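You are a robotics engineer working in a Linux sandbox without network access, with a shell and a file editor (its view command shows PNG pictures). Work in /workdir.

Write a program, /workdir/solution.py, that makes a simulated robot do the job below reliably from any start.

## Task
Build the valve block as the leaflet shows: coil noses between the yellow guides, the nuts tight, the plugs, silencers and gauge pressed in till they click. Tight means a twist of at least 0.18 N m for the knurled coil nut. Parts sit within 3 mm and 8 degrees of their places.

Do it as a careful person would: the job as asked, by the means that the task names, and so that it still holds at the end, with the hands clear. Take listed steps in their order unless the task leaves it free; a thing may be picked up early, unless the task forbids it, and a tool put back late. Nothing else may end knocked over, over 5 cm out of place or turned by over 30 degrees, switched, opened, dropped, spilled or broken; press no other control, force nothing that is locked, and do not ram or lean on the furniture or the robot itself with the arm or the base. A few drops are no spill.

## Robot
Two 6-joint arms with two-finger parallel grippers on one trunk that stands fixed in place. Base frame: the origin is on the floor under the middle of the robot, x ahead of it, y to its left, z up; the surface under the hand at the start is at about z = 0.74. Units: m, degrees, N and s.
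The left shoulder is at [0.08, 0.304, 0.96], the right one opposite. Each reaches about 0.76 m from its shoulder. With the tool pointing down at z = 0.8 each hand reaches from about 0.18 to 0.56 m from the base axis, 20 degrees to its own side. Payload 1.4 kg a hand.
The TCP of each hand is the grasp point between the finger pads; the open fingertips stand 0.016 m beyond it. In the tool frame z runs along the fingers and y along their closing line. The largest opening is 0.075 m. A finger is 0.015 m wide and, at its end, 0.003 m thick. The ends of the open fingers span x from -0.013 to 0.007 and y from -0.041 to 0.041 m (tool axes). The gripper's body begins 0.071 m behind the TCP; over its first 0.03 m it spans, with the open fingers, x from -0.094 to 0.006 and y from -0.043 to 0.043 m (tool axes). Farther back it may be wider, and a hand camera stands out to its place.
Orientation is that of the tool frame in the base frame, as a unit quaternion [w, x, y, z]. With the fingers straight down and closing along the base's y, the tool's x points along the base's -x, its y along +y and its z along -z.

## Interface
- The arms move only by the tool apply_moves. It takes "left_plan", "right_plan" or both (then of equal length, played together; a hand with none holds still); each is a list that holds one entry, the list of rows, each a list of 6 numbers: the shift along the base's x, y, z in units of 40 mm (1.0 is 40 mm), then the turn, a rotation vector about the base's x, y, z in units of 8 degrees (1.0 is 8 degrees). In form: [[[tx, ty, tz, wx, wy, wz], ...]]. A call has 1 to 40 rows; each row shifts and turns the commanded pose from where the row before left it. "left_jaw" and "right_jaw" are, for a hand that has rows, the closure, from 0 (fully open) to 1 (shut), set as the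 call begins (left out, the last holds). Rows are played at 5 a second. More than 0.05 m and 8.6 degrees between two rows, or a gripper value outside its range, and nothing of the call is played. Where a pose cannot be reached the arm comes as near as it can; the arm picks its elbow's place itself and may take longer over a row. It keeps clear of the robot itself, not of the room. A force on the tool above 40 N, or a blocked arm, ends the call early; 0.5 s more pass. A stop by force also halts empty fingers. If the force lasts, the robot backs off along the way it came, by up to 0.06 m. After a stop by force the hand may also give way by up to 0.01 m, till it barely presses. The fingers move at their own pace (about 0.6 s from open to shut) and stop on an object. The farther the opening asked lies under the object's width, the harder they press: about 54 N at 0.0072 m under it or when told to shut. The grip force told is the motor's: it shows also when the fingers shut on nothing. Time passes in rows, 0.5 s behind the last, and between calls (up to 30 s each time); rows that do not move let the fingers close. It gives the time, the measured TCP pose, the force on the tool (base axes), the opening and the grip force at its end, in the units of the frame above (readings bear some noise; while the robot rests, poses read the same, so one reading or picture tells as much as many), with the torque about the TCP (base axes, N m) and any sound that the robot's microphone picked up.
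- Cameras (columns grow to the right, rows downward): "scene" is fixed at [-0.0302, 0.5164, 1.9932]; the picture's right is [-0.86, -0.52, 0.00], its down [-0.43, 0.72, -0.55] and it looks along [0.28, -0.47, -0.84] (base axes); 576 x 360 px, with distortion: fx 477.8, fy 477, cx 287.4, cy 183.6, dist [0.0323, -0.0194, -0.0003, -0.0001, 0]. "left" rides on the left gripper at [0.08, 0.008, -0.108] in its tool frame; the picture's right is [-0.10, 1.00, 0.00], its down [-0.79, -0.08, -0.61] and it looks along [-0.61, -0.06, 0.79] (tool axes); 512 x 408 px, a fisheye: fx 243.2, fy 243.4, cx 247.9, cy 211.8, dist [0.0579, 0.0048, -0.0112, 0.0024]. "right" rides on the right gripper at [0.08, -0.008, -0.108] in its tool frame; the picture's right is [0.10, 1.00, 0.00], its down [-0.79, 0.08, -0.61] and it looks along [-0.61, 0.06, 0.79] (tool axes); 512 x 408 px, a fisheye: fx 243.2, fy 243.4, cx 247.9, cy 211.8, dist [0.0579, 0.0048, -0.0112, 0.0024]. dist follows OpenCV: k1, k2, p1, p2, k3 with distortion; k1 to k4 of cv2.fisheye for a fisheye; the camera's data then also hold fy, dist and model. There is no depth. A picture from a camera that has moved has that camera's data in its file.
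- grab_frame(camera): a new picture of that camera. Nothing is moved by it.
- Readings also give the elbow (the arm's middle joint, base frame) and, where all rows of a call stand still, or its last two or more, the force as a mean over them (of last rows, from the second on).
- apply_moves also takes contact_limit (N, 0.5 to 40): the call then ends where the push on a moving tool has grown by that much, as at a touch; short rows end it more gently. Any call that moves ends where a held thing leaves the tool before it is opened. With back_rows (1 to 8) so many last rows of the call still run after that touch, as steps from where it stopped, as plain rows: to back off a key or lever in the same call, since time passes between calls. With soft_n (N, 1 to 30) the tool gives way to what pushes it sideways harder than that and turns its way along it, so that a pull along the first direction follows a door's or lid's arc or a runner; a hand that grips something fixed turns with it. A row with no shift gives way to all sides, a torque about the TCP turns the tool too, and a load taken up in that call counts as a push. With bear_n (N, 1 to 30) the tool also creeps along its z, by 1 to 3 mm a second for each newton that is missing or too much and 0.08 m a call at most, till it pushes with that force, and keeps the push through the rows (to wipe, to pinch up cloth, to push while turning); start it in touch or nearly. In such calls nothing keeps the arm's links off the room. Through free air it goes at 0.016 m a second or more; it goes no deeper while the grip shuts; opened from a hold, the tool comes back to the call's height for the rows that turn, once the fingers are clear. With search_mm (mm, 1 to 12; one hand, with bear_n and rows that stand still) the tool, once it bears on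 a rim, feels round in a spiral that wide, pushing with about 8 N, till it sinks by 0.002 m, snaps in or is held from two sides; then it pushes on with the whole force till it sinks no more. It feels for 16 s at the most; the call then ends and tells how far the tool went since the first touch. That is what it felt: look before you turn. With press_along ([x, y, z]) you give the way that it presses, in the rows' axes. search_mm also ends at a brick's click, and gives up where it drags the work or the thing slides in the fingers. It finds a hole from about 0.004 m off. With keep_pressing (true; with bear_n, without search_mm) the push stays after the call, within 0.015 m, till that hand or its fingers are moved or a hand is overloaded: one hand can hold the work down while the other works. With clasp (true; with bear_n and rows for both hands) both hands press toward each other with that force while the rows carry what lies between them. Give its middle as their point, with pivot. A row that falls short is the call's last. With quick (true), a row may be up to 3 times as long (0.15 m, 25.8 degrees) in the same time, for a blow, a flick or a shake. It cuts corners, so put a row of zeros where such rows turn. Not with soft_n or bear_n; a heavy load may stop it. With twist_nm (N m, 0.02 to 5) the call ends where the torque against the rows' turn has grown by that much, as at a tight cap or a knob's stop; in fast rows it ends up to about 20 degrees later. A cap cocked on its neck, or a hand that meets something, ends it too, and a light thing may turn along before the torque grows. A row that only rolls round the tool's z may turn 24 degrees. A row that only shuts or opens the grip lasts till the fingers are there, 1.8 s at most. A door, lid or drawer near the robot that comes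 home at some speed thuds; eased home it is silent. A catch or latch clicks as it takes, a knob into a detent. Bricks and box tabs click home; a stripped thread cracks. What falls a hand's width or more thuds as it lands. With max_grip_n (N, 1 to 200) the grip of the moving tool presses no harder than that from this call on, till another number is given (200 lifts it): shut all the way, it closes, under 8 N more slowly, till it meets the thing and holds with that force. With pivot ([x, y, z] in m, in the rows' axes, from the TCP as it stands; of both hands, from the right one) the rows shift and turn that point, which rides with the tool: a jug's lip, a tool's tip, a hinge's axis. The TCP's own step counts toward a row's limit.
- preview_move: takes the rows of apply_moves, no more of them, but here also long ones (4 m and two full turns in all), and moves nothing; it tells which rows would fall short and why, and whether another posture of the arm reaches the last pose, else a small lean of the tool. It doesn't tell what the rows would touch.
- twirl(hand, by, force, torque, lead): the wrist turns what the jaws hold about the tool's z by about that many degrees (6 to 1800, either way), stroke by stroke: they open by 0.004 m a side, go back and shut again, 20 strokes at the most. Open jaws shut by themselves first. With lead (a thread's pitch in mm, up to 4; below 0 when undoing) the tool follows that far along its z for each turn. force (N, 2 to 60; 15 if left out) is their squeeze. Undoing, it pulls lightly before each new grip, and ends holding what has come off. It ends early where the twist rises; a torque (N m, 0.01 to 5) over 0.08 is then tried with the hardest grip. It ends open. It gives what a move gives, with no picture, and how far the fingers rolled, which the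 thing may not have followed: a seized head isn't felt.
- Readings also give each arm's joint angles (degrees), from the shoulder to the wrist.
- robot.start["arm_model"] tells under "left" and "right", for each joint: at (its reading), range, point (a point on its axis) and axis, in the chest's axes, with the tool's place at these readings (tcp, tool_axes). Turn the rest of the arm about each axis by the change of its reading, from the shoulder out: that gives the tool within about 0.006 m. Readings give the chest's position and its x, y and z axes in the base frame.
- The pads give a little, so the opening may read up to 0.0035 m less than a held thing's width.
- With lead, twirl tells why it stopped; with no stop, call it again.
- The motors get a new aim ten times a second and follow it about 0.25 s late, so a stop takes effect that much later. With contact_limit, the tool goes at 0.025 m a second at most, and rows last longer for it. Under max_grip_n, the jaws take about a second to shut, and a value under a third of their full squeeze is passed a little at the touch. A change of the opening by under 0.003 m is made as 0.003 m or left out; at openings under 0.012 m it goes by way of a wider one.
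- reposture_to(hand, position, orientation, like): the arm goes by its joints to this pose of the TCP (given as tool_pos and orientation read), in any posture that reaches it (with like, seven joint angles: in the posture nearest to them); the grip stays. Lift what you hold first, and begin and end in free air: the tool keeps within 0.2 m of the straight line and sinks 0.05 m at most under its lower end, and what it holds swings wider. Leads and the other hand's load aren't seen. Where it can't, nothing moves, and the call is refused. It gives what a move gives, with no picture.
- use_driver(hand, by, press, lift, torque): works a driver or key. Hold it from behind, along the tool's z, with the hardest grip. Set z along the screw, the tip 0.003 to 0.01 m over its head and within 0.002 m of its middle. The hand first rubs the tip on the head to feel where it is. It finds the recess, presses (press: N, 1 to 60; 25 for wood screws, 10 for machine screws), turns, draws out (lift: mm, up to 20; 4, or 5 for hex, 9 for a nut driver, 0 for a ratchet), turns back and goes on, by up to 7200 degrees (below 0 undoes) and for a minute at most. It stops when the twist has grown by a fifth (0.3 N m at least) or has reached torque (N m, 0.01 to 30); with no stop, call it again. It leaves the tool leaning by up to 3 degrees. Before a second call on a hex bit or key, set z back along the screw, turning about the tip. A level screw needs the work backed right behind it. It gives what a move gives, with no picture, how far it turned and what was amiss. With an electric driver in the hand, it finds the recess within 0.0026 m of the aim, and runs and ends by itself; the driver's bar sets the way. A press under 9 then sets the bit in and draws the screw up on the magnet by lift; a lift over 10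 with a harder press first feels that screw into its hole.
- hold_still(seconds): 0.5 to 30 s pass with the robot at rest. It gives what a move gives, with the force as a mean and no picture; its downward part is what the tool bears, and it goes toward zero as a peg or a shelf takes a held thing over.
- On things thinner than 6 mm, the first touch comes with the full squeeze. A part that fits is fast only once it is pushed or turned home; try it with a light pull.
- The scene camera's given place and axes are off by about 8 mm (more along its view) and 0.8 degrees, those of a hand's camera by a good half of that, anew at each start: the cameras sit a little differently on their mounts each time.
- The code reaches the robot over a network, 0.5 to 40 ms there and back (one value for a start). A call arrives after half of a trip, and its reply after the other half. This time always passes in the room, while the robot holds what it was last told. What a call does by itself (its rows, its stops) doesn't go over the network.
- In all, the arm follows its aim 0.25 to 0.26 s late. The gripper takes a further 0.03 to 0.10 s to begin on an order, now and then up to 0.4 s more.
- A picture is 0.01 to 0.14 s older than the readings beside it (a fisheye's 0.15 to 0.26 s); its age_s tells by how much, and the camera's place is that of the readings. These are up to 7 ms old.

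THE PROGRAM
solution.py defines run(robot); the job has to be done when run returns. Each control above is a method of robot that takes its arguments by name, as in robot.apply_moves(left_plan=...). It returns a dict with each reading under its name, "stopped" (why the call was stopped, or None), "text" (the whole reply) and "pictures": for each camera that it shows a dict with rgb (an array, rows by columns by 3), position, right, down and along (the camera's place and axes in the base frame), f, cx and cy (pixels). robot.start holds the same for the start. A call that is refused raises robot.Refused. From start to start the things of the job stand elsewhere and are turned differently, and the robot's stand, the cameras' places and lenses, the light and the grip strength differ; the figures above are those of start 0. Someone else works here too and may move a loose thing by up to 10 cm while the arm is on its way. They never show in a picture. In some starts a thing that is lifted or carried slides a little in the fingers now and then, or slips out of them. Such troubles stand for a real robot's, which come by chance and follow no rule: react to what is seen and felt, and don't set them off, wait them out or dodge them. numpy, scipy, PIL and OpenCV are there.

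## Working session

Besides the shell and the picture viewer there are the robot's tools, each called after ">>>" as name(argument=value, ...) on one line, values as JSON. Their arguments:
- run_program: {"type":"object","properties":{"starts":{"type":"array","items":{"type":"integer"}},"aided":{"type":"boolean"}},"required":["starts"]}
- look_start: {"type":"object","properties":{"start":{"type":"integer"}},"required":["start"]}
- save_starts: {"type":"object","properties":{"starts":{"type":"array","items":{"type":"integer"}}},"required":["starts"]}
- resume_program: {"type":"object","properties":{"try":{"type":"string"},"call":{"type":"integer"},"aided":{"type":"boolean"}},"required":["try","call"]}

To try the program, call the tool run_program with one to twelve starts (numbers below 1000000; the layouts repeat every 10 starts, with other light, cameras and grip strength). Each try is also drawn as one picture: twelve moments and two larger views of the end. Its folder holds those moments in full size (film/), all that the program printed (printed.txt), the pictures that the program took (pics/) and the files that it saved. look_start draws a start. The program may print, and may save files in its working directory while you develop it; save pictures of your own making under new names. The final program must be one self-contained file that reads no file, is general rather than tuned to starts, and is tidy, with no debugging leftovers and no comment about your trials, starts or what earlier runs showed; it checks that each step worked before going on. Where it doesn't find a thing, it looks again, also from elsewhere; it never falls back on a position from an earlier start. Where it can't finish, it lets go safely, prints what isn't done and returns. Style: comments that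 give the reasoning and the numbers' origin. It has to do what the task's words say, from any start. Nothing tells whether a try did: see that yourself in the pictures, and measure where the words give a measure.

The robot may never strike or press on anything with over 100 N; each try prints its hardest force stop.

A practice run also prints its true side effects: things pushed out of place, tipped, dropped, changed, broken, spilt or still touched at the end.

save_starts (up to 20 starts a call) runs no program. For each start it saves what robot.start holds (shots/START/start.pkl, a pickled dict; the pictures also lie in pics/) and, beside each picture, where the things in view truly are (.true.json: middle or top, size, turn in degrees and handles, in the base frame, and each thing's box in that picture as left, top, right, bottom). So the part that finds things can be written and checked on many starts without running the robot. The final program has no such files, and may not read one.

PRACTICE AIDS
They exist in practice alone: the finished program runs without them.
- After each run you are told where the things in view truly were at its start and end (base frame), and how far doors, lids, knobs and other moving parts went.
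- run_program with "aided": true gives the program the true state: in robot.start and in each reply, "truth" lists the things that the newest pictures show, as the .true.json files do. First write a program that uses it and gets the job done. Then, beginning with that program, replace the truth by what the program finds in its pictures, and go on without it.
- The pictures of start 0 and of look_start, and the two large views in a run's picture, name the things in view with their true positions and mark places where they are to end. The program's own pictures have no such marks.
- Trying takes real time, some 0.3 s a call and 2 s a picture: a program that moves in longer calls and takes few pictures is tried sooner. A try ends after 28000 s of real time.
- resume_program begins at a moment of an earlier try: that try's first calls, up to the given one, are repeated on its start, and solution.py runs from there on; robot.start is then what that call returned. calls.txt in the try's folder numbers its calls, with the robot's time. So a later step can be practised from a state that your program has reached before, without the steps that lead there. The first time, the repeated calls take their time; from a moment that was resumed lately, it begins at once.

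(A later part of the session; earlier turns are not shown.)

```bash
cd /workdir; cat src/60_world.py
```

```text
# ---------------------------------------------------------------------------
# What is where.  The manifold is bolted down and ties the two arms' pictures
# together; all else is loose and is fitted anew in every picture.
# ---------------------------------------------------------------------------

STOCK = {"solenoid holder": {"coil": 3, "nut": 3}, "fittings holder": {"plug": 3, "silencer": 2, "gauge": 1}}
# The y of each kind's row of places on its holder.
ROWS = {"coil": 36.0, "nut": -35.5, "plug": -35.8, "silencer": 30.5, "gauge": 30.5}
# After what turn about its own axis a part looks the same; 0 for a round one.
PERIOD = {"coil": 2 * np.pi, "nut": 0, "plug": np.pi, "silencer": 0, "gauge": 0}
# The ways a part can come to rest, from upright to upside down, as turns (degrees) about its own x and y.
RESTS = {kind: [pose(matrix=rotation(np.r_[turn, 0] * DEG)) for turn in [(0, 0), (0, 90), *turns, (0, 180)]]
         for kind, turns in {"coil": [(0, -90), (-90, 0), (90, 0)], "nut": [], "plug": [(90, 0)], "silencer": [], "gauge": []}.items()}
# The nut and the gauge can also lean on their rim and their shank.
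LEANS = {"nut": [pose(matrix=rotation((0, 42 * DEG, 0)))], "gauge": [pose(matrix=rotation((0, 58 * DEG, 0)))]}
# Heights of the level faces that a part can rest on: valves, block, its ends, plates and bench.
FLOORS = BENCH_TOP + np.array([62.7, 41, 32.5, 10, 0])
# Rightly placed, a model finds over 0.6 of its edge points; wrongly, under 0.3, or half
# where one corner of a holder fits.
MATCHED, HOLDER_MATCHED = 0.45, 0.55
MAP_CELL = 10.0
MAP = np.stack(np.meshgrid(np.arange(200, 800, MAP_CELL), np.arange(-900, 901, MAP_CELL), [BENCH_TOP], indexing="ij"), -1)[:, :, 0]


def alike(kind, place):
    """The poses that cannot be told from this one."""
    return np.array([place @ upright(0, 0, 0, a) for a in np.arange(0, 2 * np.pi - 1e-6, PERIOD[kind] or 10 * DEG)])


def stands(place):
    return lean_of(place) < 14 * DEG


def attitudes(kind, rests, step):
    """The part in each of these rests and at every turn that looks different, its middle at the origin."""
    shape, found = SHAPES[kind], []
    for rest in rests:
        period = PERIOD[kind] if abs(rest[2, 2]) > 0.99 else 2 * np.pi
        found += [upright(0, 0, 0, a) @ rest @ pose(-UP * shape.height / 2) for a in np.arange(0, period or 1e-3, step * DEG)]
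    return found


def at_level(shape, place, level):
    """The pose, raised or lowered till the shape's lowest point is at this height."""
    return shifted(place, UP * (level + shape.depth(place[2, :3]) - place[2, 3]))


def within_work_area(point):
    return MAP[0, 0, 0] < point[0] < MAP[-1, 0, 0]


class World:
    def __init__(self):
        self.manifold, self.leaflet = None, None
        self.holders, self.parts = [], []
        self.bare = np.zeros(MAP.shape[:2], bool)      # where bare bench has been seen

    def scene(self, *without):
        return [b for b in (self.manifold, self.leaflet, *self.holders, *self.parts)
                if b and b not in without and b.state != "lost"]

    def loose(self, kind=None):
        return [part for part in self.parts if part.state == "loose" and kind in (None, part.name)]

    def holder_under(self, point):
        """No part is so slim that it could stand on the bench within 4 mm of a holder."""
        for holder in self.holders:
            if (np.abs(carry(inverse(holder.pose), point)[:2]) < holder.shape.half[0, :2] + 4).all():
                return holder
        return None

    def riders(self, holder):
        return [part for part in self.loose() if self.holder_under(part.middle) is holder]

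    def floor_at(self, point):
        shape, spot = self.manifold.shape, carry(inverse(self.manifold.pose), point)
        under = (np.abs(spot - shape.middle) < shape.half)[:, :2].all(1) & (shape.half[:, :2].min(1) > 12)
        return BENCH_TOP + max([10 * bool(self.holder_under(point)), *shape.high[under, 2]])

    def find_manifold(self, view, around, yaws, reach):
        """Its pose as this view has it, with the camera's height and lean put right; or None."""
        shape, camera = SHAPES["manifold"], view.pose
        for _, place in distinct(search(view, [], shape, [around @ upright(0, 0, 0, a) for a in yaws], reach, 6), 30, 0.4, 6):
            finer = search(view, [], shape, [place @ upright(0, 0, 0, a * DEG) for a in (-8, -4, 0, 4, 8)], 24, 3)
            body = Body("manifold", shape, finer[0][1])
            share, count, information = fit(view, [body], {body: FIXED}, spread([15] * 3, [4] * 3), (6, 5, 4, 3, 2, 1.5))
            if share[body] > 0.55 and count[body] > 300:
                return body.pose, information
            view.pose = camera
        return None

    def anchor(self, arm, view, q):
        """Calibrate an arm from a view of the manifold, which is first searched for."""
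        if self.manifold:
            found = self.find_manifold(view, self.manifold.pose, np.array([-10, 0, 10]) * DEG, 100)
        else:
            found = self.find_manifold(view, upright(500, 0, BENCH_TOP), np.arange(0, 360, 10) * DEG, 380)
        if found:
            self.manifold = self.manifold or Body("manifold", SHAPES["manifold"], found[0])
            change = self.manifold.pose @ inverse(found[0])
            view.pose, turn = change @ view.pose, block_diag(change[:3, :3], change[:3, :3])
            arm.calibration.learn(q, view.pose, turn @ found[1] @ turn.T)
        return bool(found)

    def find_leaflet(self, views):
        """The leaflet is white just inside its border and darker just outside."""
        def border(grow):
            half, top = 211 + grow, 302 + grow
            return carry(LEAFLET_ON_STAND, np.vstack([between((0, -half, -grow), np.array((0, half, -grow)), 24)] + [
                between((0, s * half, 0), np.array((0, s * half, top)), 12) for s in (-1, 1)]))

        best = np.array([720.0, self.manifold.position[1], 0.0])
        for span, grow in (((160, 240, 16 * DEG), 14), ((25, 35, 4 * DEG), 4)):
            trials = best + span * np.stack(np.meshgrid(*(np.linspace(-1, 1, n) for n in (21, 21, 7))), -1).reshape(-1, 3)
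            places, score = np.array([upright(x, y, BENCH_TOP, yaw) for x, y, yaw in trials]), 0
            for view in views:
                inner, outer = (view.project(border(g) @ np.swapaxes(places[:, :3, :3], 1, 2) + places[:, None, :3, 3])
                                for g in (-grow, grow))
                step = np.log((view.sample(inner, view.rgb)[..., 0] + 15) / (view.sample(outer, view.rgb)[..., 0] + 15))
                white = view.sample(inner, view.rgb)[..., 0] > 135
                score = score + (np.clip(step, -0.3, 0.5) * (white & view.sees(inner) & view.sees(outer))).sum(1)
            best = trials[score.argmax()]
        if score.max() > 10:
            self.leaflet = Body("leaflet", SHAPES["leaflet"], upright(*best[:2], BENCH_TOP, best[2]) @ LEAFLET_ON_STAND)

    def map_bench(self, view):
        pixels = view.project(MAP)
        tone = tones(view.sample(pixels, view.rgb))
        self.bare |= view.sees(pixels) & (likeness(tone, 1) > 3 * commonness(tone))

    def bench_sides(self):
        """The y of the bench's right and left ends, as far as they were seen; a wall may stand there."""
        y = MAP[0, self.bare.sum(0) >= 12, 1]
        return (y.min(), y.max()) if len(y) else (-450.0, 450.0)

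    def best_fit(self, view, body, matches, covariance, enough):
        """Put the body at the match whose edges fit best; False, and it stays, if none fits well enough."""
        scene, best = self.scene(body) + [body], (0, body.pose)
        for weight, place in matches:
            body.pose = place
            share, count, _ = fit(view, scene, {body: covariance(body)}, reaches=(4, 3, 2, 1.5))
            if share[body] > enough and count[body] >= 20:
                best = max(best, (weight * share[body], body.pose), key=lambda entry: entry[0])
        body.pose = best[1]
        return best[0] > 0

    def find_holder(self, view, holder, around, yaws, reach):
        """Its grey changes much with the light, so its colour only proposes places and the edges decide."""
        matches = search(view, self.scene(holder, *self.parts), holder.shape,
                         [around @ upright(0, 0, 0, a) for a in yaws], reach, 4)
        # The grey rail along the bench's back looks much like a holder.
        matches = [(score, place) for score, place in matches if score > 1500 and within_work_area(place[:3, 3])
                   and all(norm(place[:3, 3] - other.position) > 120 for other in self.holders if other is not holder)]
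        start = holder.pose
        if not self.best_fit(view, holder, [(score ** 0.2, place) for score, place in distinct(matches, 20, 0.3, 5)],
                             lambda body: spread((15, 15, 3), (1, 1, 5)), HOLDER_MATCHED):
            return False
        found, holder.pose = holder.pose, start
        self.move_holder(holder, upright(*found[:2, 3], BENCH_TOP, yaw_of(found)))
        return True

    def find_holders(self, view):
        while len(self.holders) < len(STOCK):
            holder = Body("holder", SHAPES["holder"], np.eye(4))
            if not self.find_holder(view, holder, upright(500, view.pose[1, 3], BENCH_TOP), np.arange(0, 180, 7.5) * DEG, 380):
                break
            self.holders.append(holder)

    def put_to_rest(self, part):
        """Take out the lean and the height that one picture's errors gave a part."""
        ups = np.vstack([alike(part.name, rest)[:, 2, :3] for rest in RESTS[part.name] + LEANS.get(part.name, [])])
        up = part.pose[:3, :3] @ ups[(ups @ part.pose[2, :3]).argmax()]
        if up[2] > np.cos(14 * DEG):
            part.pose = turned(part.pose, unit(np.cross(up, UP)) * np.arccos(min(up[2], 1)), part.middle)
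            part.pose = at_level(part.shape, part.pose, self.floor_at(part.middle))

    def freedom(self, body):
        """How a body may differ from where it is thought to be; a nut or a fallen part may lean on a peg."""
        if body.name not in PERIOD:
            return FIXED if body is self.manifold else spread((4, 4, 0), (0, 0, 2))
        if stands(body.pose):
            return spread((4, 4, 0.4), (3, 3, 8) if body.name == "nut" else (0.7, 0.7, 8), body.pose[:3, :3].T)
        return spread((4, 4, 1.5), (4, 4, 8), body.pose[:3, :3].T)

    def guesses(self, view, part, around, reach, fallen):
        """Poses within `reach` of a place at which the colours suggest the part, with their scores."""
        scene, kind, matches = self.scene(part), part.name, []
        turns = attitudes(kind, RESTS[kind] + LEANS.get(kind, []), 20) if fallen else attitudes(kind, RESTS[kind][:1], 15)
        # The view of a tall thing changes with its place, so the area is searched in tiles.
        tiles = np.arange(-int(reach / 80 + 0.49), int(reach / 80 + 0.49) + 1) * 80
        for x, y in itertools.product(around[0] + tiles, around[1] + tiles):
            middle = np.array([x, y, self.floor_at((x, y, BENCH_TOP))])
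            cell = max(1.2, norm(middle - view.pose[:3, 3]) / 240)
            places = [at_level(part.shape, shifted(turn, middle), middle[2]) for turn in turns]
            matches += search(view, scene, part.shape, places, min(reach, 44), cell, 2)
        matches = [(score, self.grounded(view, part, place)) for score, place in sorted(matches, key=lambda m: -m[0])[:200]
                   if score > 0.5 * part.shape.radius * part.shape.height]
        return [(score, place) for score, place in matches if (fallen or place[2, 3] < BENCH_TOP + 12) and self.vacant(part, place)]

    def vacant(self, part, place):
        """Whether no other part is known to be there; no two middles come nearer than 15 mm."""
        middle = carry(place, UP * part.shape.height / 2)
        return all(norm(middle - other.middle) > 13 for other in self.scene(part) if other.name in PERIOD)

    def find_part(self, view, part, around, reach, fallen=False):
        """Search for a part within `reach` of a place; where the colours fail, it may still be in a nest."""
        matches = distinct(self.guesses(view, part, around, reach, fallen), 6, 0.6, 10 if fallen else 4)
        nests = [holder.pose @ upright(x, ROWS[part.name], 10) for holder in self.holders for x in NESTS
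                 if part.name in STOCK.get(holder.name, ())]
        matches += [(1, nest) for nest in nests if norm(nest[:3, 3] - around) < reach and self.vacant(part, nest)]
        return self.best_fit(view, part, matches, self.freedom, MATCHED)

    def make_out(self, views, part):
        """Settle which way a part lies, from pictures taken from several sides; False if no way fits them."""
        middle, scene, best = part.middle, self.scene(part) + [part], (MATCHED, None)
        for guide in views:
            for _, part.pose in distinct(self.guesses(guide, part, middle, 20, True), 4, 0.5, 8):
                shares = []
                for view in (guide, *views):
                    self.put_to_rest(part)
                    shares.append(fit(view, scene, {part: self.freedom(part)}, reaches=(4, 3, 2, 1.5))[0][part])
                best = max(best, (np.mean(shares[1:]), part.pose), key=lambda entry: entry[0])
        part.pose = pose(middle) if best[1] is None else best[1]
        return best[1] is not None

    def grounded(self, view, part, place):
        """The pose, slid along the line of sight onto the first face that can bear it."""
        middle = carry(place, UP * part.shape.height / 2)
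        sight = (middle - view.pose[:3, 3]) / (middle[2] - view.pose[2, 3])
        for level in FLOORS:
            slide = sight * (at_level(part.shape, place, level) - place)[2, 3]
            if self.floor_at(middle + slide) > level - 1:
                break
        return shifted(place, slide)

    def unseen(self, holder):
        """The kinds of the parts that belong on a holder and have not been seen yet, one entry to a part."""
        stocks = [STOCK[holder.name]] if holder.name in STOCK else STOCK.values()
        return [kind for stock in stocks for kind, count in stock.items()
                for _ in range(count - sum(part.name == kind for part in self.parts))]

    def find_stock(self, view, holder):
        absent = set()
        for kind in self.unseen(holder):
            part = Body(kind, SHAPES[kind], holder.pose)
            if kind not in absent and self.find_part(view, part, holder.position, 110):
                self.parts.append(part)
            else:
                absent.add(kind)

    def name_holder(self, holder):
        """Tell from the parts on a holder which one it is and which way round it stands."""
        on_it = self.riders(holder)
        if holder.name not in STOCK and len(on_it) >= 3:
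            holder.name = max(STOCK, key=lambda name: sum(part.name in STOCK[name] for part in on_it))
            holder.shape = SHAPES[holder.name]
            if sum(carry(inverse(holder.pose), part.position)[1] * ROWS[part.name] for part in on_it) < 0:
                holder.pose = holder.pose @ upright(0, 0, 0, np.pi)

    def in_view(self, view, body):
        """Near enough, and seen steeply enough, for the picture to tell its place to a millimetre."""
        offset = body.middle - view.pose[:3, 3]
        return (norm(offset) < 340 and norm(offset[:2]) < -2 * offset[2]
                and view.sees(view.project(carry(body.pose, body.shape.corners))).any())

    def move_holder(self, holder, place):
        """Move a holder, and with it the parts on it."""
        for part in self.riders(holder):
            part.pose = place @ inverse(holder.pose) @ part.pose
        holder.pose = place

    def match(self, view, bodies):
        """Fit the camera and these bodies to the picture, leaving all where they were.

        In a new posture the camera's height may be 8 mm off, more than edges can bridge, so
        other heights are tried.  Gives the poses found, and what `fit` gives.
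        """
        start, best = {thing: thing.pose for thing in (view, *self.holders, *self.parts)}, (-1,)
        for rise in (0, 7, -7):
            view.pose = shifted(view.pose, UP * rise)
            for holder in set(bodies) & set(self.holders):
                self.move_holder(holder, shifted(holder.pose, best_shift(view, self.scene(), [holder, *self.riders(holder)], 16)))
            share, count, information = fit(view, self.scene(), {body: self.freedom(body) for body in bodies},
                                            view.covariance, (7, 5, 3, 2, 1.5))
            quality = np.average(list(share.values()), weights=np.clip(list(count.values()), 1e-3, 150)) - 0.05 * bool(rise)
            best = max(best, (quality, {thing: thing.pose for thing in start}, share, count, information), key=lambda entry: entry[0])
            for thing, place in start.items():
                thing.pose = place
            if best[0] > 0.68:
                break
        return best[1:]

    def track(self, arm, view):
        """Bring the camera and the loose things in view up to date; gives the parts that were found."""
        for part in self.loose():
            self.put_to_rest(part)
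        dropped = []
        for attempt in range(3):
            bodies = [body for body in (*self.holders, *self.loose()) if self.in_view(view, body)] + [self.manifold]
            bodies = [body for body in bodies if body not in dropped]
            if not bodies:
                break
            poses, share, count, information = self.match(view, bodies)
            lost = [body for body in bodies if body.name not in PERIOD and share[body] < MATCHED and count[body] > 0]
            if not lost:
                view.pose = poses[view]
                arm.calibration.learn(arm.q, view.pose, information)
                for holder in set(bodies) & set(self.holders):
                    self.move_holder(holder, poses[holder])
                    holder.state = "loose" if count[holder] > 60 else holder.state
                seen = [part for part in self.loose() if part in bodies and share[part] > MATCHED + 0.05 and count[part] >= 20]
                for part in seen:
                    part.pose = poses[part]
                return seen
            for body in lost:
                if body is self.manifold:
                    found = not attempt and count[body] > 300 and self.anchor(arm, view, arm.q)
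                else:
                    found = not attempt and count[body] > 60 and self.find_holder(view, body, body.pose, np.arange(-88, 89, 8) * DEG, 130)
                    body.state = "doubtful" if count[body] > 60 else body.state
                dropped += [] if found else [body]
        return []

    def check_grip(self, arm, view):
        """See how the held part lies between the pads; False if it does not show there.

        One picture tells little along the line of sight.  So the part is taken to lie as it
        was gripped, but for a slide, which its weight makes a downward one.
        """
        part, tool = arm.held, arm.tool
        start, ahead = tool @ arm.first_grip, unit(np.cross(tool[:3, 1], UP))
        axes = start[:3, :3].T @ np.c_[ahead, tool[:3, 1], np.cross(ahead, tool[:3, 1])]
        best = (MATCHED - 0.05, None)
        for forth, down in ((0, 0), (0, 4), (0, 8), (0, -4), (0, 12), (4, 2), (-4, 2), (5, 8), (-5, 8)):
            part.pose = shifted(start, forth * ahead - down * UP)
            share, _, _ = fit(view, self.scene(), {part: spread((0.6, 0.3, 4), (0.3, 2, 0.5), axes)}, reaches=(4, 3, 2, 1.5))
            best = max(best, (share[part] - 0.02 * abs(forth), part.pose), key=lambda entry: entry[0])
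            if best[0] > 0.65:
                break
        if best[1] is not None:
            arm.grip = inverse(tool) @ best[1]
        part.pose = tool @ arm.grip
        return best[1] is not None

    def look(self, arm):
        """Take a picture and bring the world up to date; gives the view and the parts seen in it."""
        view = arm.view(arm.picture(), arm.q, arm.opening)
        seen = self.track(arm, view)
        return view, seen + [arm.held] * bool(arm.held and self.check_grip(arm, view))

    def look_closer(self, arm, views, parts):
        """Add a picture to those of a descent toward these parts, and fit them all together.

        The lines of sight cross, which gives the distance.  Gives each part's share of edges found.
        """
        views.insert(0, arm.view(arm.picture(), arm.q, arm.opening))
        poses, covariance = arm.calibration.cameras([view.q for view in views])
        for view, place in zip(views, poses):
            view.pose = place
        bodies = [*parts, self.manifold, *(holder for holder in self.holders if self.in_view(views[-1], holder))]
        share, _, information = fit(views[0], self.scene(), {body: self.freedom(body) for body in bodies},
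                                    covariance, (5, 3, 2, 1.5), views[1:])
        arm.calibration.learn(arm.q, views[0].pose, information)
        return share
```

```bash
cd /workdir; cat src/70_plan.py
```

```text
# ---------------------------------------------------------------------------
# Choosing grips and ways.  With the fingers straight down an arm reaches only
# about 500 mm, so far places need a tilted hand, and where no one grip suits
# both ends a part is set down on the bench in between and taken anew.
# ---------------------------------------------------------------------------

# The grip point's height on the part and its distance beyond the TCP; then, for each side
# from which the part can be taken: the azimuth, the width there and the y of its middle.
HOLDS = {
    "coil": (19, 6, [(0, 42.5, -6.45), (90, 24, 0), (180, 42.5, -6.45), (270, 24, 0)]),
    "nut": (11, 9, [(0, 25.6, 0)]),
    "plug": (24, 8, [(0, 15.4, 0), (90, 21, 0)]),
    "silencer": (34, 3, [(0, 15.6, 0)]),
    "gauge": (33, 6, [(0, 39.4, 0)]),
}
# A fallen part is taken at this height on it, from any side, and with the very fingertips if need be.
WAISTS = {"coil": 15, "nut": 10, "plug": 19, "silencer": 32, "gauge": 32.5}
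# At this tilt an upright push passes through the soft wrist joints and does not bend them.
BEST_TILT = 13
GAP = 11.0          # by how much the fingers open wider than a part
ROBOT_FRONT = 185.0     # the trunk's plate ends here


class Grip:
    """A way to hold a part: `tool` is the hand's pose in the part's frame."""

    def __init__(self, side, tilt, height, depth):
        (azimuth, self.width, middle), self.tilt = side, tilt
        axes = hand_down(azimuth * DEG, tilt * DEG)
        self.tool = pose(np.array([0, middle, height]) - depth * axes[:, 2], axes)


GRIPS = {kind: [Grip(side, tilt, height, depth) for side in sides for tilt in range(-30, 61, 5)]
         for kind, (height, depth, sides) in HOLDS.items()}
FALLEN_GRIPS = {kind: [Grip(side, tilt, height, depth) for side in HOLDS[kind][2] for tilt in range(-180, 180, 5)
                       for depth in (10, 14.5)] for kind, height in WAISTS.items()}


def turned_like(kind, place, model):
    """Of the poses that cannot be told from `place`, the one whose turn is nearest to the model's."""
    turn = yaw_of(inverse(place) @ model)
    return place @ upright(0, 0, 0, turn - wrap(turn, PERIOD[kind]) if PERIOD[kind] else turn)


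@functools.lru_cache(None)
def hand_balls(opening, mirror):
    """Balls (x, y, z, radius) that stand for the hand in the tool frame."""
    waist, heel, tip, back = np.array([-28, 2, -12]), np.array([-74, 3, -62]), TIP * (1, 0, 1), np.array([-5.5, 2.5, 15])
    blade = np.vstack([between(TIP, KNEE, 5), between(KNEE, HIP, 4)[1:], between(tip, KNEE * (1, 0, 1), 3),
                       between(back, waist, 5), between(waist, heel, 5)[1:], [(1, 3, 15.5), (-2, 5, 0), (-8, 6, -12),
                                                                              (-14, 11, -32), (-30, 12, -50)]])
    balls = [np.c_[on_finger(blade, opening, finger), np.zeros(len(blade))] for finger in (1, -1)]
    side = max(31, opening / 2 + 13)
    balls += [[(x, y, -75, 13) for x in (-82, -56, -30, -3) for y in (-side, 0, side)],
              [(86, -8 * mirror, -116, 24), (40, 0, -118, 12), (-44, 0, -125, 42), (-44, 0, -166, 48)]]
    return np.vstack(balls)


def room(world, arm, tools, opening, without=(), load=None):
    """The least gap between the hand at each pose and what is known; `load` adds the balls of a held part."""
    balls = hand_balls(round(opening), arm.mirror)
    if load is not None:
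        balls = np.vstack([balls, load])
    points = balls[:, :3] @ np.swapaxes(tools[:, :3, :3], 1, 2) + tools[:, None, :3, 3]
    right, left = world.bench_sides()
    gaps = np.minimum.reduce([points[..., 2] - BENCH_TOP, points[..., 1] - right - 25, left + 60 - points[..., 1],
                              np.maximum(points[..., 0] - ROBOT_FRONT, points[..., 2] - 900)])
    for body in world.scene(*without):
        local = carry(inverse(body.pose), points)
        outside = np.maximum(body.shape.corners[0] - local, local - body.shape.corners[-1]).max(-1)
        near = outside < balls[:, 3] + 25
        # The leaflet's place is known less well than the others'.
        gaps[near] = np.minimum(gaps[near], body.shape.clearance(local[near]) - 8 * (body is world.leaflet))
    return (gaps - balls[:, 3]).min(1)


def slack(arm, tools):
    """How far the joints stay from their limits at these poses.

    A nearly straight elbow has little reach left in it, so there 2.5 mm count as a degree.
    """
    q = arm.calibration.joints(tools)
    reach = (UPPER_ARM + FOREARM) * (np.cos((JOINT_LOW[2] - KINK) / 2) - np.cos(np.maximum(q[..., 2] - KINK, 0) / 2))
    return np.minimum(np.minimum(q - JOINT_LOW, JOINT_HIGH - q).min(-1), reach / 2.5 * DEG)


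def awkwardness(world, arm, tools, width, without, height):
    """A cost for coming straight down to each pose from this height; infinite where the hand cannot."""
    column = tools[:, None] + np.multiply.outer(np.linspace(0, height, 3), pose(UP) - np.eye(4))
    margin, cost = slack(arm, column).min(1), np.full(len(tools), np.inf)
    able = margin > 2 * DEG
    if able.any():
        gap = room(world, arm, column[able].reshape(-1, 4, 4), width + GAP, without).reshape(able.sum(), -1).min(1)
        gap = np.minimum(gap, room(world, arm, tools[able], width, without))
        cost[able] = np.where(gap > 1, 6 / np.clip(gap, 1, 12) + 6 * DEG / np.minimum(margin[able], 20 * DEG), np.inf)
    return cost


def grip_costs(world, arm, part, place, grips, height=28):
    """The awkwardness of each grip (columns) for each way round (rows) that the part may be at a place."""
    tools = alike(part.name, place)[:, None] @ np.array([grip.tool for grip in grips])
    widths, slant = np.array([grip.width for grip in grips]), np.abs(tools[..., 2, 1])
    costs = np.full(slant.shape, np.inf)
    for width in set(widths):
        # Only a hand that comes from above, its closing line near level, is worth working out.
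        worth = (widths == width) & (tools[..., 2, 2] < -0.45) & (slant < 0.45)
        if worth.any():
            costs[worth] = awkwardness(world, arm, tools[worth], width, [part], height) + 6 * slant[worth]
    return costs


def seat_costs(world, arms, part, seat, grips):
    """For each arm (rows) and grip (columns), the awkwardness of pressing the part into its seat."""
    pressing = np.array([((grip.tilt - BEST_TILT) / 22) ** 2 for grip in grips])
    return pressing + [grip_costs(world, arm, part, seat, grips, ENTRY[part.name][0] + 10).min(0) for arm in arms]


def free_spots(world, arms, count=4):
    """Places on the bare bench, well away from all things and its edges, that both arms reach best."""
    roomy = cv2.erode(world.bare.astype(np.uint8), np.ones((9, 9)), borderValue=0) > 0
    spots = MAP[roomy & (MAP[..., 0] >= ROBOT_FRONT + 95)]
    gap = np.min([body.shape.clearance(carry(inverse(body.pose), spots)) for body in world.scene()], axis=0)
    cost = np.max([norm(spots[:, :2] - arm.shoulder[:2]) for arm in arms], axis=0) - 2 * np.minimum(gap, 90)
    best = sorted(((-c, pose(spot)) for c, spot in zip(cost[gap > 45], spots[gap > 45])), key=lambda entry: -entry[0])
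    return [place for _, place in distinct(best, 110, 1, count)]


def plan_leg(world, arms, parts, seat):
    """The next carry that brings one of these like parts toward the seat, or None.

    Gives the arm, the part, its pose as it is to be gripped, the grip, and where it goes.  A
    grip turns a part by up to 90 degrees, so one that is upside down needs two stops on the bench.
    """
    fallen = [part for part in parts if not stands(part.pose)]
    parts, kind = fallen or parts, parts[0].name
    grips = GRIPS[kind] + FALLEN_GRIPS[kind] * bool(fallen)
    taking = np.array([[grip_costs(world, arm, part, part.pose, grips) for arm in arms] for part in parts])
    putting = onward = seat_costs(world, arms, parts[0], seat, grips)
    stops = []
    if (taking + putting[:, None]).min() > 6:
        turns = attitudes(kind, RESTS[kind][:1], 15) + attitudes(kind, RESTS[kind][1:-1] * bool(fallen), 30)
        stops = [at_level(SHAPES[kind], spot @ turn, BENCH_TOP) for spot in free_spots(world, arms) for turn in turns]
    if stops:
        there = np.array([[grip_costs(world, arm, parts[0], stop, grips).min(0) for arm in arms] for stop in stops])
        # Each stop takes time and is one more chance for a slip; on a thin stem a part may topple.
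        extra = np.array([5 if stands(stop) and kind in ("silencer", "gauge") else 2.5 for stop in stops])
        for _ in range(3):
            via = there + ((there + onward).min((1, 2)) + extra)[:, None, None]
            onward = np.minimum(putting, via.min(0))
    total = taking + onward[:, None]
    if np.isinf(total.min()):
        return None
    p, a, way_round, g = np.unravel_index(total.argmin(), total.shape)
    goal = seat if onward[a, g] == putting[a, g] else stops[via[:, a, g].argmin()]
    return arms[a], parts[p], alike(kind, parts[p].pose)[way_round], grips[g], goal


def load_balls(arm):
    if not arm.held:
        return None
    shape = arm.held.shape
    middles = np.vstack([shape.middle - shape.half * UP, shape.middle + shape.half * UP])
    ring = np.array([(1, 1, 0), (1, -1, 0), (-1, 1, 0), (-1, -1, 0)]) * 0.85
    points = (middles[:, None] + ring * np.tile(shape.half, (2, 1))[:, None]).reshape(-1, 3)
    return np.c_[carry(arm.grip, points), np.zeros(len(points))]


def joint_line(a, b):
    """From a to b in steps that move the tool by about 25 mm."""
    return between(a, b, int(np.abs((b - a) / (3, 3, 4, 5, 6, 8)).max() / DEG) + 2)[1:]


def way(world, arm, goal, opening):
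    """Joint angles that lead to the goal: up, across and down, no higher than needed."""
    def raised(tool, rise):
        return within_limits(arm.calibration.joints(shifted(tool, UP * rise)))

    def gaps(path):
        return room(world, arm, arm.calibration.tool(path), opening, [arm.held], load_balls(arm))

    start, best = arm.tool, (-np.inf, None)
    for up, down in sorted(itertools.product((0, 25, 50, 90, 140, 200), repeat=2), key=sum):
        first = [raised(start, rise) for rise in np.linspace(0, up, int(up / 20) + 2)[1:]] if up else [arm.q]
        last = [raised(goal, rise) for rise in np.linspace(down, 0, int(down / 20) + 2)] if down else [raised(goal, 0)]
        middle = joint_line(first[-1], last[0])
        # Moving fast, the arm trails and sags by up to 15 mm; on a short way it keeps closer.
        spare = gaps(middle).min() - min(18, 0.3 * norm(goal[:3, 3] - start[:3, 3]))
        if spare > best[0]:
            best = (spare, np.vstack([first, middle, last[1:] + last[-1:] * 2]))
        if spare > 0:
            break
    if best[0] < -12:
        raise Unreachable("no free way")
    return best[1]


def viewpoint(world, arm, point, distance, side=0.0):
    """A hand pose that shows the point above the fingers, as steeply as the arm can, from about that side."""
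    toward = np.arctan2(*(point - arm.shoulder)[1::-1])
    choices = np.array(list(itertools.product(np.arange(-75, 76, 15), np.arange(-5, 60, 5), (1, 1.2, 1.5, 2, 2.6))))
    axes = np.array([hand_down(toward + turn * DEG, tilt * DEG) for turn, tilt, _ in choices])
    # This direction of the tool frame lies midway between the fingertips and the picture's top.
    sight = np.array([-0.3, 0, 0.954]) * distance * choices[:, 2:] + arm.calibration.mount[:3, 3]
    tools = np.array([pose(point - r @ s, r) for r, s in zip(axes, sight)])
    cost = np.abs(choices[:, 0] - side) / 20 + np.abs(choices[:, 1] - 5) / 15 + 5 * (choices[:, 2] - 1)
    able = slack(arm, tools) > 3 * DEG
    able[able] = room(world, arm, tools[able], FULL_OPENING, [arm.held], load_balls(arm)) > 22
    if not able.any():
        raise Unreachable("no place to look from")
    return tools[able][cost[able].argmin()]
```

```bash
cd /workdir; cat src/80_job.py
```

```text
# ---------------------------------------------------------------------------
# The job.
# ---------------------------------------------------------------------------

NUT_WIDTH = GRIPS["nut"][0].width
ORIGIN = np.zeros(3)


class Job:
    def __init__(self, robot):
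        self.world = World()
        self.arms = [Arm(robot, side) for side in ("left", "right")]
        self.working = None

    # ----- getting about

    def park(self, arm):
        """Fold the arm to its own side, clear of a wall at the bench's end."""
        right, left = self.world.bench_sides()
        out = np.clip((-right if arm.mirror > 0 else left) - 170, 300, 520) - abs(arm.shoulder[1])
        azimuth = -arm.mirror * np.arcsin(out / 270)
        place = arm.shoulder + (270 * np.cos(azimuth), 270 * np.sin(azimuth), 30)
        arm.play(way(self.world, arm, pose(place, hand_down(azimuth, 15 * DEG)), arm.opening))

    def go(self, arm, goal, opening=None):
        for other in self.arms:
            if other is not arm and self.working is not arm and self.working in (None, other):
                self.park(other)
        self.working = arm
        arm.play(way(self.world, arm, goal, max(opening or 0, arm.opening)), opening)

    def nearest_arm(self, point):
        return min(self.arms, key=lambda arm: norm(point - arm.shoulder) - 60 * (arm is self.working))

    def look_at(self, point, distance, side=0.0):
        arm = self.nearest_arm(point)
        self.go(arm, viewpoint(self.world, arm, point, distance, side), FULL_OPENING)
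        return self.world.look(arm)

    # ----- finding things

    def survey(self):
        """Look over the bench from high up; nothing is known yet, so the hands stay 250 mm above it."""
        world = self.world

        def move(arm, x, y, tilt):
            goal = joints_for(arm.shoulder, pose((x, -arm.mirror * y, 1005), hand_down(arm.mirror * (300 - y) / 1200, tilt * DEG)))
            arm.play([*joint_line(arm.q, goal), goal], FULL_OPENING)

        shots = {arm: [] for arm in self.arms}
        for arm in self.arms:
            move(arm, 400, 300, 10)
            shots[arm].append((arm.picture(), arm.q))
        views = []
        for stop in ((420, 70, 15), (340, 130, 5), (500, 160, 28), (380, -20, 25)):
            for arm in self.arms:
                if arm.calibration.sightings and len(world.holders) == len(STOCK):
                    continue
                move(arm, *stop)
                shots[arm].append((arm.picture(), arm.q))
                move(arm, 400, 300, 10)
                if arm.gain is None:
                    arm.meet_camera([picture for picture, _ in shots[arm]])
                for picture, q in shots[arm][::-1]:
                    view = arm.view(picture, q, FULL_OPENING)
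                    if world.anchor(arm, view, q) or arm.calibration.sightings:
                        world.map_bench(view)
                        views.append(view)
                shots[arm] = []
            if views:
                world.find_leaflet(views)
            for view in views:
                world.find_holders(view)
        if not all(arm.calibration.sightings for arm in self.arms) or len(world.holders) < len(STOCK):
            raise Trouble("the manifold and its two holders are not all to be seen")

    def inspect(self, holder):
        """Look at a holder from up to three sides, till it and its parts are known."""
        world = self.world
        for side in (0, 45, -45):
            view, _ = self.look_at(holder.position + UP * 20, 230, side)
            if holder.name not in STOCK:
                world.find_holder(view, holder, holder.pose, np.arange(0, 180, 7.5) * DEG, 60)
                world.find_stock(view, holder)
                world.name_holder(holder)
                # With its parts and nests known, the holder tells the camera's height far better.
                world.track(self.working, view)
            world.find_stock(view, holder)
            if holder.state != "doubtful" and holder.name in STOCK and not world.unseen(holder):
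                return
        if holder.name not in STOCK:
            raise Trouble("a holder shows no parts")
        for kind in world.unseen(holder):
            world.parts.append(Body(kind, SHAPES[kind], holder.pose, "lost"))

    def take_stock(self):
        for holder in self.world.holders:
            self.inspect(holder)

    def hunt(self, part):
        """Look for a lost part round where it was, from three sides, and then all over the bench."""
        world, last = self.world, part.position * (1, 1, 0) + BENCH_TOP * UP
        right, left = world.bench_sides()
        spots = [np.array([x, y, BENCH_TOP]) for x in (300, 470, 640) for y in np.arange(max(right, -700) + 100, min(left, 700), 180)]
        looks = [(last, side) for side in (0, 60, -60)] + [(spot, 0) for spot in sorted(spots, key=lambda spot: norm(spot - last))]
        for point, side in looks:
            with contextlib.suppress(Unreachable):
                view, _ = self.look_at(point + UP * 20, 240, side)
                if world.find_part(view, part, point, 110, fallen=True):
                    views = [self.look_at(part.middle, 190, side)[0] for side in (50, -50, 0)]
                    if world.make_out(views, part):
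                        part.state = "loose"
                        return
        raise Trouble(f"a {part.name} is nowhere to be seen")

    # ----- taking and carrying

    def take(self, arm, part, grip, place):
        """Pick the part up; False if it is not where the grip was planned for."""
        world, planned = self.world, place @ grip.tool
        part.pose = place
        # The first picture has to look down on the part, and from a tilted hand it has to reach it.
        sight, ahead = part.middle - carry(planned, arm.calibration.mount[:3, 3]), planned[:3, 2] * (1, 1, 0)
        rise = max(70, 110 + sight[2])
        back = max(0, 110 * np.tan(min(np.arcsin(norm(ahead)) + 8 * DEG, 58 * DEG)) - norm(sight[:2])) * (sight @ ahead > 60)
        self.go(arm, shifted(planned, UP * rise - back * unit(ahead)), grip.width + GAP)
        view, seen = world.look(arm)
        if any(holder.state == "doubtful" and part in world.riders(holder) for holder in world.holders):
            return False
        if part not in seen:
            part.state = "lost"
            return False
        part.pose = turned_like(part.name, part.pose, place)
        tool = part.pose @ grip.tool
        if norm(difference(tool, planned)[:3]) > 12 or np.isinf(awkwardness(world, arm, tool[None], grip.width, [part], 28)):
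            return False
        views = [view]
        for rise in (28, 0):
            arm.glide(shifted(part.pose @ grip.tool, UP * rise), step=7)
            if world.look_closer(arm, views, dict.fromkeys([part, *seen]))[part] < 0.25:
                raise Trouble(f"the {part.name} is no longer there")
        arm.settle(part.pose @ grip.tool, ORIGIN, 1.5, 1.4)
        arm.set_opening(0)
        if not -4 < arm.opening - grip.width < 1.5:
            raise Trouble(f"the fingers missed the {part.name}")
        # Closing, the pads centre the part and set it square to them.
        off = as_six(inverse(arm.tool) @ part.pose @ grip.tool) * (1, 0, 1, 0, 1, 0)
        arm.held, part.state = part, "held"
        arm.grip = arm.first_grip = nudge(off) @ inverse(grip.tool)
        start = arm.tool
        arm.glide(shifted(start, UP * 26), step=5)
        # Fingers that pinch the nest too lift the holder, whose edge weighs 4.5 N and holds the arm back.
        if arm.tool[2, 3] - start[2, 3] < 11 or arm.force[2] < -3.8:
            arm.glide(start, step=4)
            self.let_go(arm, "loose")
            raise Trouble(f"the {part.name} is caught")
        return True

    def let_go(self, arm, state):
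        arm.set_opening(arm.opening + GAP + 1)
        arm.held.state, arm.held = state, None
        arm.glide(shifted(arm.tool, UP * 35), step=8)

    def carry_to(self, arm, place, rise, turn=0):
        """Bring the held part over the place, turned whichever way round suits the arm; gives that pose.

        A round part is set so that the arm can go on turning it clockwise by `turn` degrees.
        """
        part = arm.held
        places = alike(part.name, place)
        cost = awkwardness(self.world, arm, places @ inverse(arm.grip), arm.opening + 1, [part], rise)
        cost = cost + sum(np.isinf(np.roll(cost, k + 1)) for k in range(turn // 10))
        place = places[np.where(np.isfinite(cost), cost, 100 - slack(arm, places @ inverse(arm.grip))).argmin()]
        self.go(arm, shifted(place, UP * rise) @ inverse(arm.grip))
        self.world.look(arm)
        return place

    def set_down(self, arm, place):
        place = self.carry_to(arm, place, 20)
        arm.press(place @ inverse(arm.grip), 3, step=4)
        part = arm.held
        self.let_go(arm, "loose")
        self.world.put_to_rest(part)

    def fetch(self, kind, seat):
        """Get a part of this kind into a hand that can bring it to the seat; gives that arm."""
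        world = self.world
        for _ in range(10):
            for holder in world.holders:
                if holder.state == "doubtful" and kind in STOCK[holder.name]:
                    self.inspect(holder)
            for part in world.parts:
                if (part.name, part.state) == (kind, "lost"):
                    self.hunt(part)
            plan = plan_leg(world, self.arms, world.loose(kind), seat)
            if plan is None:
                # The parts may not lie as they are thought to, so they are looked for anew.
                for part in world.loose(kind):
                    part.state = "lost"
                raise Trouble(f"no grip brings a {kind} to its place")
            arm, part, place, grip, goal = plan
            if self.take(arm, part, grip, place):
                if goal is seat:
                    return arm
                self.set_down(arm, goal)
        raise Trouble(f"no {kind} could be fetched")

    # ----- fitting

    def insert(self, arm, seat):
        """Set the held part on its stem or in its port, and push it home; gives the seat as the part is turned."""
        part, world = arm.held, self.world
        rim, inside, push = ENTRY[part.name]
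        seat = self.carry_to(arm, seat, rim + 14, 90 * (part.name == "nut"))
        ahead = unit(np.cross(arm.tool[:3, 1], UP))

        def above(rise, forth=0.0, turn=0.0):
            return shifted(seat @ upright(0, 0, 0, turn), UP * rise + forth * ahead) @ inverse(arm.grip)

        def height():
            return part.position[2] - seat[2, 3]

        arm.heard = ""
        # The pads centre the part, so a miss is likeliest along them.
        for attempt, forth in enumerate((0, 0, 2, -2, 4, -4)):
            arm.glide(above(rim + 4, forth), step=3)
            world.look(arm)
            arm.settle(above(rim + 3, forth), arm.grip[:3, 3], 0.6, 1.5)
            arm.press(above(rim - 3, forth), push)
            if attempt and height() > inside:
                arm.feel_in(max(push, 8), 4)
                arm.press(shifted(arm.tool, -UP), push)
            if self.start_nut(arm) if part.name == "nut" else (height() <= inside or "snap" in arm.heard):
                break
        else:
            raise Trouble(f"the {part.name} does not go in")
        if part.name == "coil":
            # A nose that lands on a guide stays 8.7 mm too high, and is turned off it.
            for turn in (0, 4, -4, 8, -8):
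                arm.press(above(0, turn=turn * DEG), 8, step=4)
                if height() < 4.5:
                    break
            else:
                raise Trouble("the coil does not go down")
        elif part.name != "nut":
            for force in (14, 20, 26, 32):
                if "snap" not in arm.heard:
                    arm.press(above(0), force, step=4)
            if "snap" not in arm.heard:
                raise Trouble(f"the {part.name} does not click")
        return seat

    def start_nut(self, arm):
        """Turn the held nut as far as the arm goes; True if its thread then holds it."""
        nut = arm.held
        tools = np.array([turned(arm.tool, -UP * a * DEG, nut.position) for a in range(0, 130, 8)])
        count = np.r_[np.isfinite(awkwardness(self.world, arm, tools[1:], arm.opening + 1, [nut], 8)), False].argmin()
        path = arm.calibration.joints(tools[:count + 1])
        arm.play([*(arm.bearing(q, 3) for q in path), path[-1], path[-1]])
        return arm.holds_fast()

    def strokes(self, nut, seat):
        """The arm, and its hand's poses, for the longest clockwise stroke round a nut.

        Held 3 mm higher than for carrying, the pads stay off the coil and meet the nut all the way down.
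        """
        best = (-np.inf, None, None)
        for arm, grip in itertools.product(self.arms, GRIPS["nut"]):
            tools = np.array([upright(*seat[:3, 3] + 3 * UP, -a * DEG) for a in range(0, 360, 8)]) @ grip.tool
            able = np.isfinite(awkwardness(self.world, arm, tools, grip.width, [nut], 8))
            for first in np.flatnonzero(able & ~np.roll(able, 1)):
                count = np.roll(able, -first).argmin()
                merit = count * np.cos(grip.tilt * DEG) * (1.3 if arm is self.working else 1)
                best = max(best, (merit, arm, np.roll(tools, -first, 0)[:count]), key=lambda entry: entry[0])
        if best[1] is None or len(best[2]) < 3:
            raise Trouble("no hand can turn the nut")
        return best[1:]

    def turn_nut(self, arm, seat, tool, angles, squeeze, torque):
        """One stroke from this pose and back; gives the angle at which the torque was reached, or None."""
        for rise in (0, 3):
            arm.settle(shifted(tool, UP * rise), ORIGIN, 2, 1.5)
            arm.set_opening(0, squeeze)
            # Fingers that close on the coil's top edge stay wider, and would take it for a tight nut.
            if -3 < arm.opening - NUT_WIDTH < 0.7:
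                break
            arm.set_opening(NUT_WIDTH + GAP)
            self.world.look(arm)
        else:
            raise Trouble("the fingers missed the nut")
        arm.play([arm.q] * 2)
        start = arm.tool
        path = arm.calibration.joints(np.array([turned(start, -UP * a * DEG, seat[:3, 3]) for a in angles]))
        free = arm.play([*path, path[-1]], twist_nm=torque)
        angle = -yaw_of(arm.tool @ inverse(start)) / DEG
        angle = wrap(angle - 150, 360) + 150
        arm.set_opening(NUT_WIDTH + GAP)
        back = [turned(tool, -UP * a * DEG, seat[:3, 3]) for a in (*np.arange(angle, 0, -8), 0, 0, 0)]
        arm.play(arm.calibration.joints(np.array(back)))
        return None if free else angle

    def tighten(self, nut, seat):
        """Run the nut down its six turns with a light grip, then pull it up slowly with the hardest."""
        arm, tools = self.strokes(nut, seat)
        sweep = 8 * (len(tools) - 1)
        self.go(arm, shifted(tools[0], UP * 30), NUT_WIDTH + GAP)
        self.world.look(arm)
        arm.glide(tools[0], step=6)
        for stroke in range(8 * 360 // sweep + 3):
            if self.turn_nut(arm, seat, tools[0], np.arange(8, sweep + 1, 8), 25, 0.15) is not None:
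                # Twice the 0.18 N m asked for, as the reading is rough; the pads slip from about 0.45 N m on.
                for torque in (0.38, 0.38, 0.38, 0.3):
                    angle = self.turn_nut(arm, seat, tools[0], np.arange(1.5, min(sweep, 30), 1.5), FULL_SQUEEZE, torque)
                    if angle is not None and angle < 4:
                        arm.glide(shifted(arm.tool, UP * 35), step=8)
                        return
            if stroke % 3 == 2:
                self.world.look(arm)
        raise Trouble("the nut does not get tight")

    def measure(self, part, seat):
        """See how high a part that was let go sits over its seat."""
        for side in (None, 50, -50):
            view, _ = self.world.look(self.working) if side is None else self.look_at(part.middle, 200, side)
            best = (MATCHED, None)
            for rise in (0, 4, 8):
                part.pose = shifted(seat, UP * rise)
                share, _, _ = fit(view, self.world.scene(), {part: spread((0.2, 0.2, 3), (0.3, 0.3, 3))}, reaches=(5, 3, 2, 1.5))
                best = max(best, (share[part], part.pose), key=lambda entry: entry[0])
            if best[1] is not None:
                part.pose = best[1]
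                return part.position[2] - seat[2, 3]
        part.state = "lost"
        raise Trouble(f"the {part.name} is not on its seat")

    def fit_part(self, kind, seat):
        part = next((part for part in self.world.parts if (part.name, part.state) == (kind, "placed")), None)
        if part:
            seat = turned_like(kind, seat, part.pose)
        else:
            arm = self.fetch(kind, seat)
            part, seat = arm.held, self.insert(arm, seat)
            self.let_go(arm, "placed")
        height = self.measure(part, seat)
        if kind == "nut":
            self.tighten(part, seat)
            height = self.measure(part, seat)
        if height > 3:
            raise Trouble(f"the {kind} stands {height:.0f} mm too high")
        part.state = "home"

    def recover(self):
        """Get the working hand empty and clear."""
        arm, world = self.working, self.world
        seats = [world.manifold.pose @ seat for seat in SEATS[arm.held.name]] if arm.held else []
        if any(norm(seat[:3, 3] - arm.held.position) < 10 for seat in seats) and arm.holds_fast():
            self.let_go(arm, "placed")
        elif arm.held:
            arm.glide(shifted(arm.tool, UP * 45), step=6)
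            self.set_down(arm, min(free_spots(world, [arm]), key=lambda spot: norm(spot[:3, 3] - arm.tool[:3, 3])))
        else:
            arm.set_opening(min(arm.opening + GAP, FULL_OPENING))
            arm.glide(shifted(arm.tool, UP * 30), step=8)

    def persist(self, step, *arguments, tries=6):
        """Do a step, clearing up and beginning it anew after trouble."""
        for attempt in range(tries):
            try:
                if self.working and (attempt or self.working.held):
                    self.recover()
                return step(*arguments)
            except Trouble as trouble:
                self.note(trouble)
        raise Trouble("a step failed again and again")

    def build(self):
        for kind, seats in SEATS.items():
            seats = [self.world.manifold.pose @ seat for seat in seats]
            # The seat that is hardest to reach comes first, while its neighbours are still empty.
            model = Body(kind, SHAPES[kind], np.eye(4))
            for seat in sorted(seats, key=lambda seat: -seat_costs(self.world, self.arms, model, seat, GRIPS[kind]).min()):
                self.persist(self.fit_part, kind, seat)

    def withdraw(self):
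        if self.working:
            self.park(self.working)

    def note(self, trouble):
        print("Trouble:", trouble)


def run(robot):
    job = Job(robot)
    for steps in ((job.survey, job.take_stock, job.build), (job.withdraw,)):
        try:
            for step in steps:
                job.persist(step, tries=1 if step == job.build else 3)
        except Trouble as trouble:
            print("Giving up:", trouble)
    for kind, seats in SEATS.items():
        count = len(seats) - sum((part.name, part.state) == (kind, "home") for part in job.world.parts)
        if count:
            print(f"Not done: {count} of {len(seats)} {kind}s.")
```

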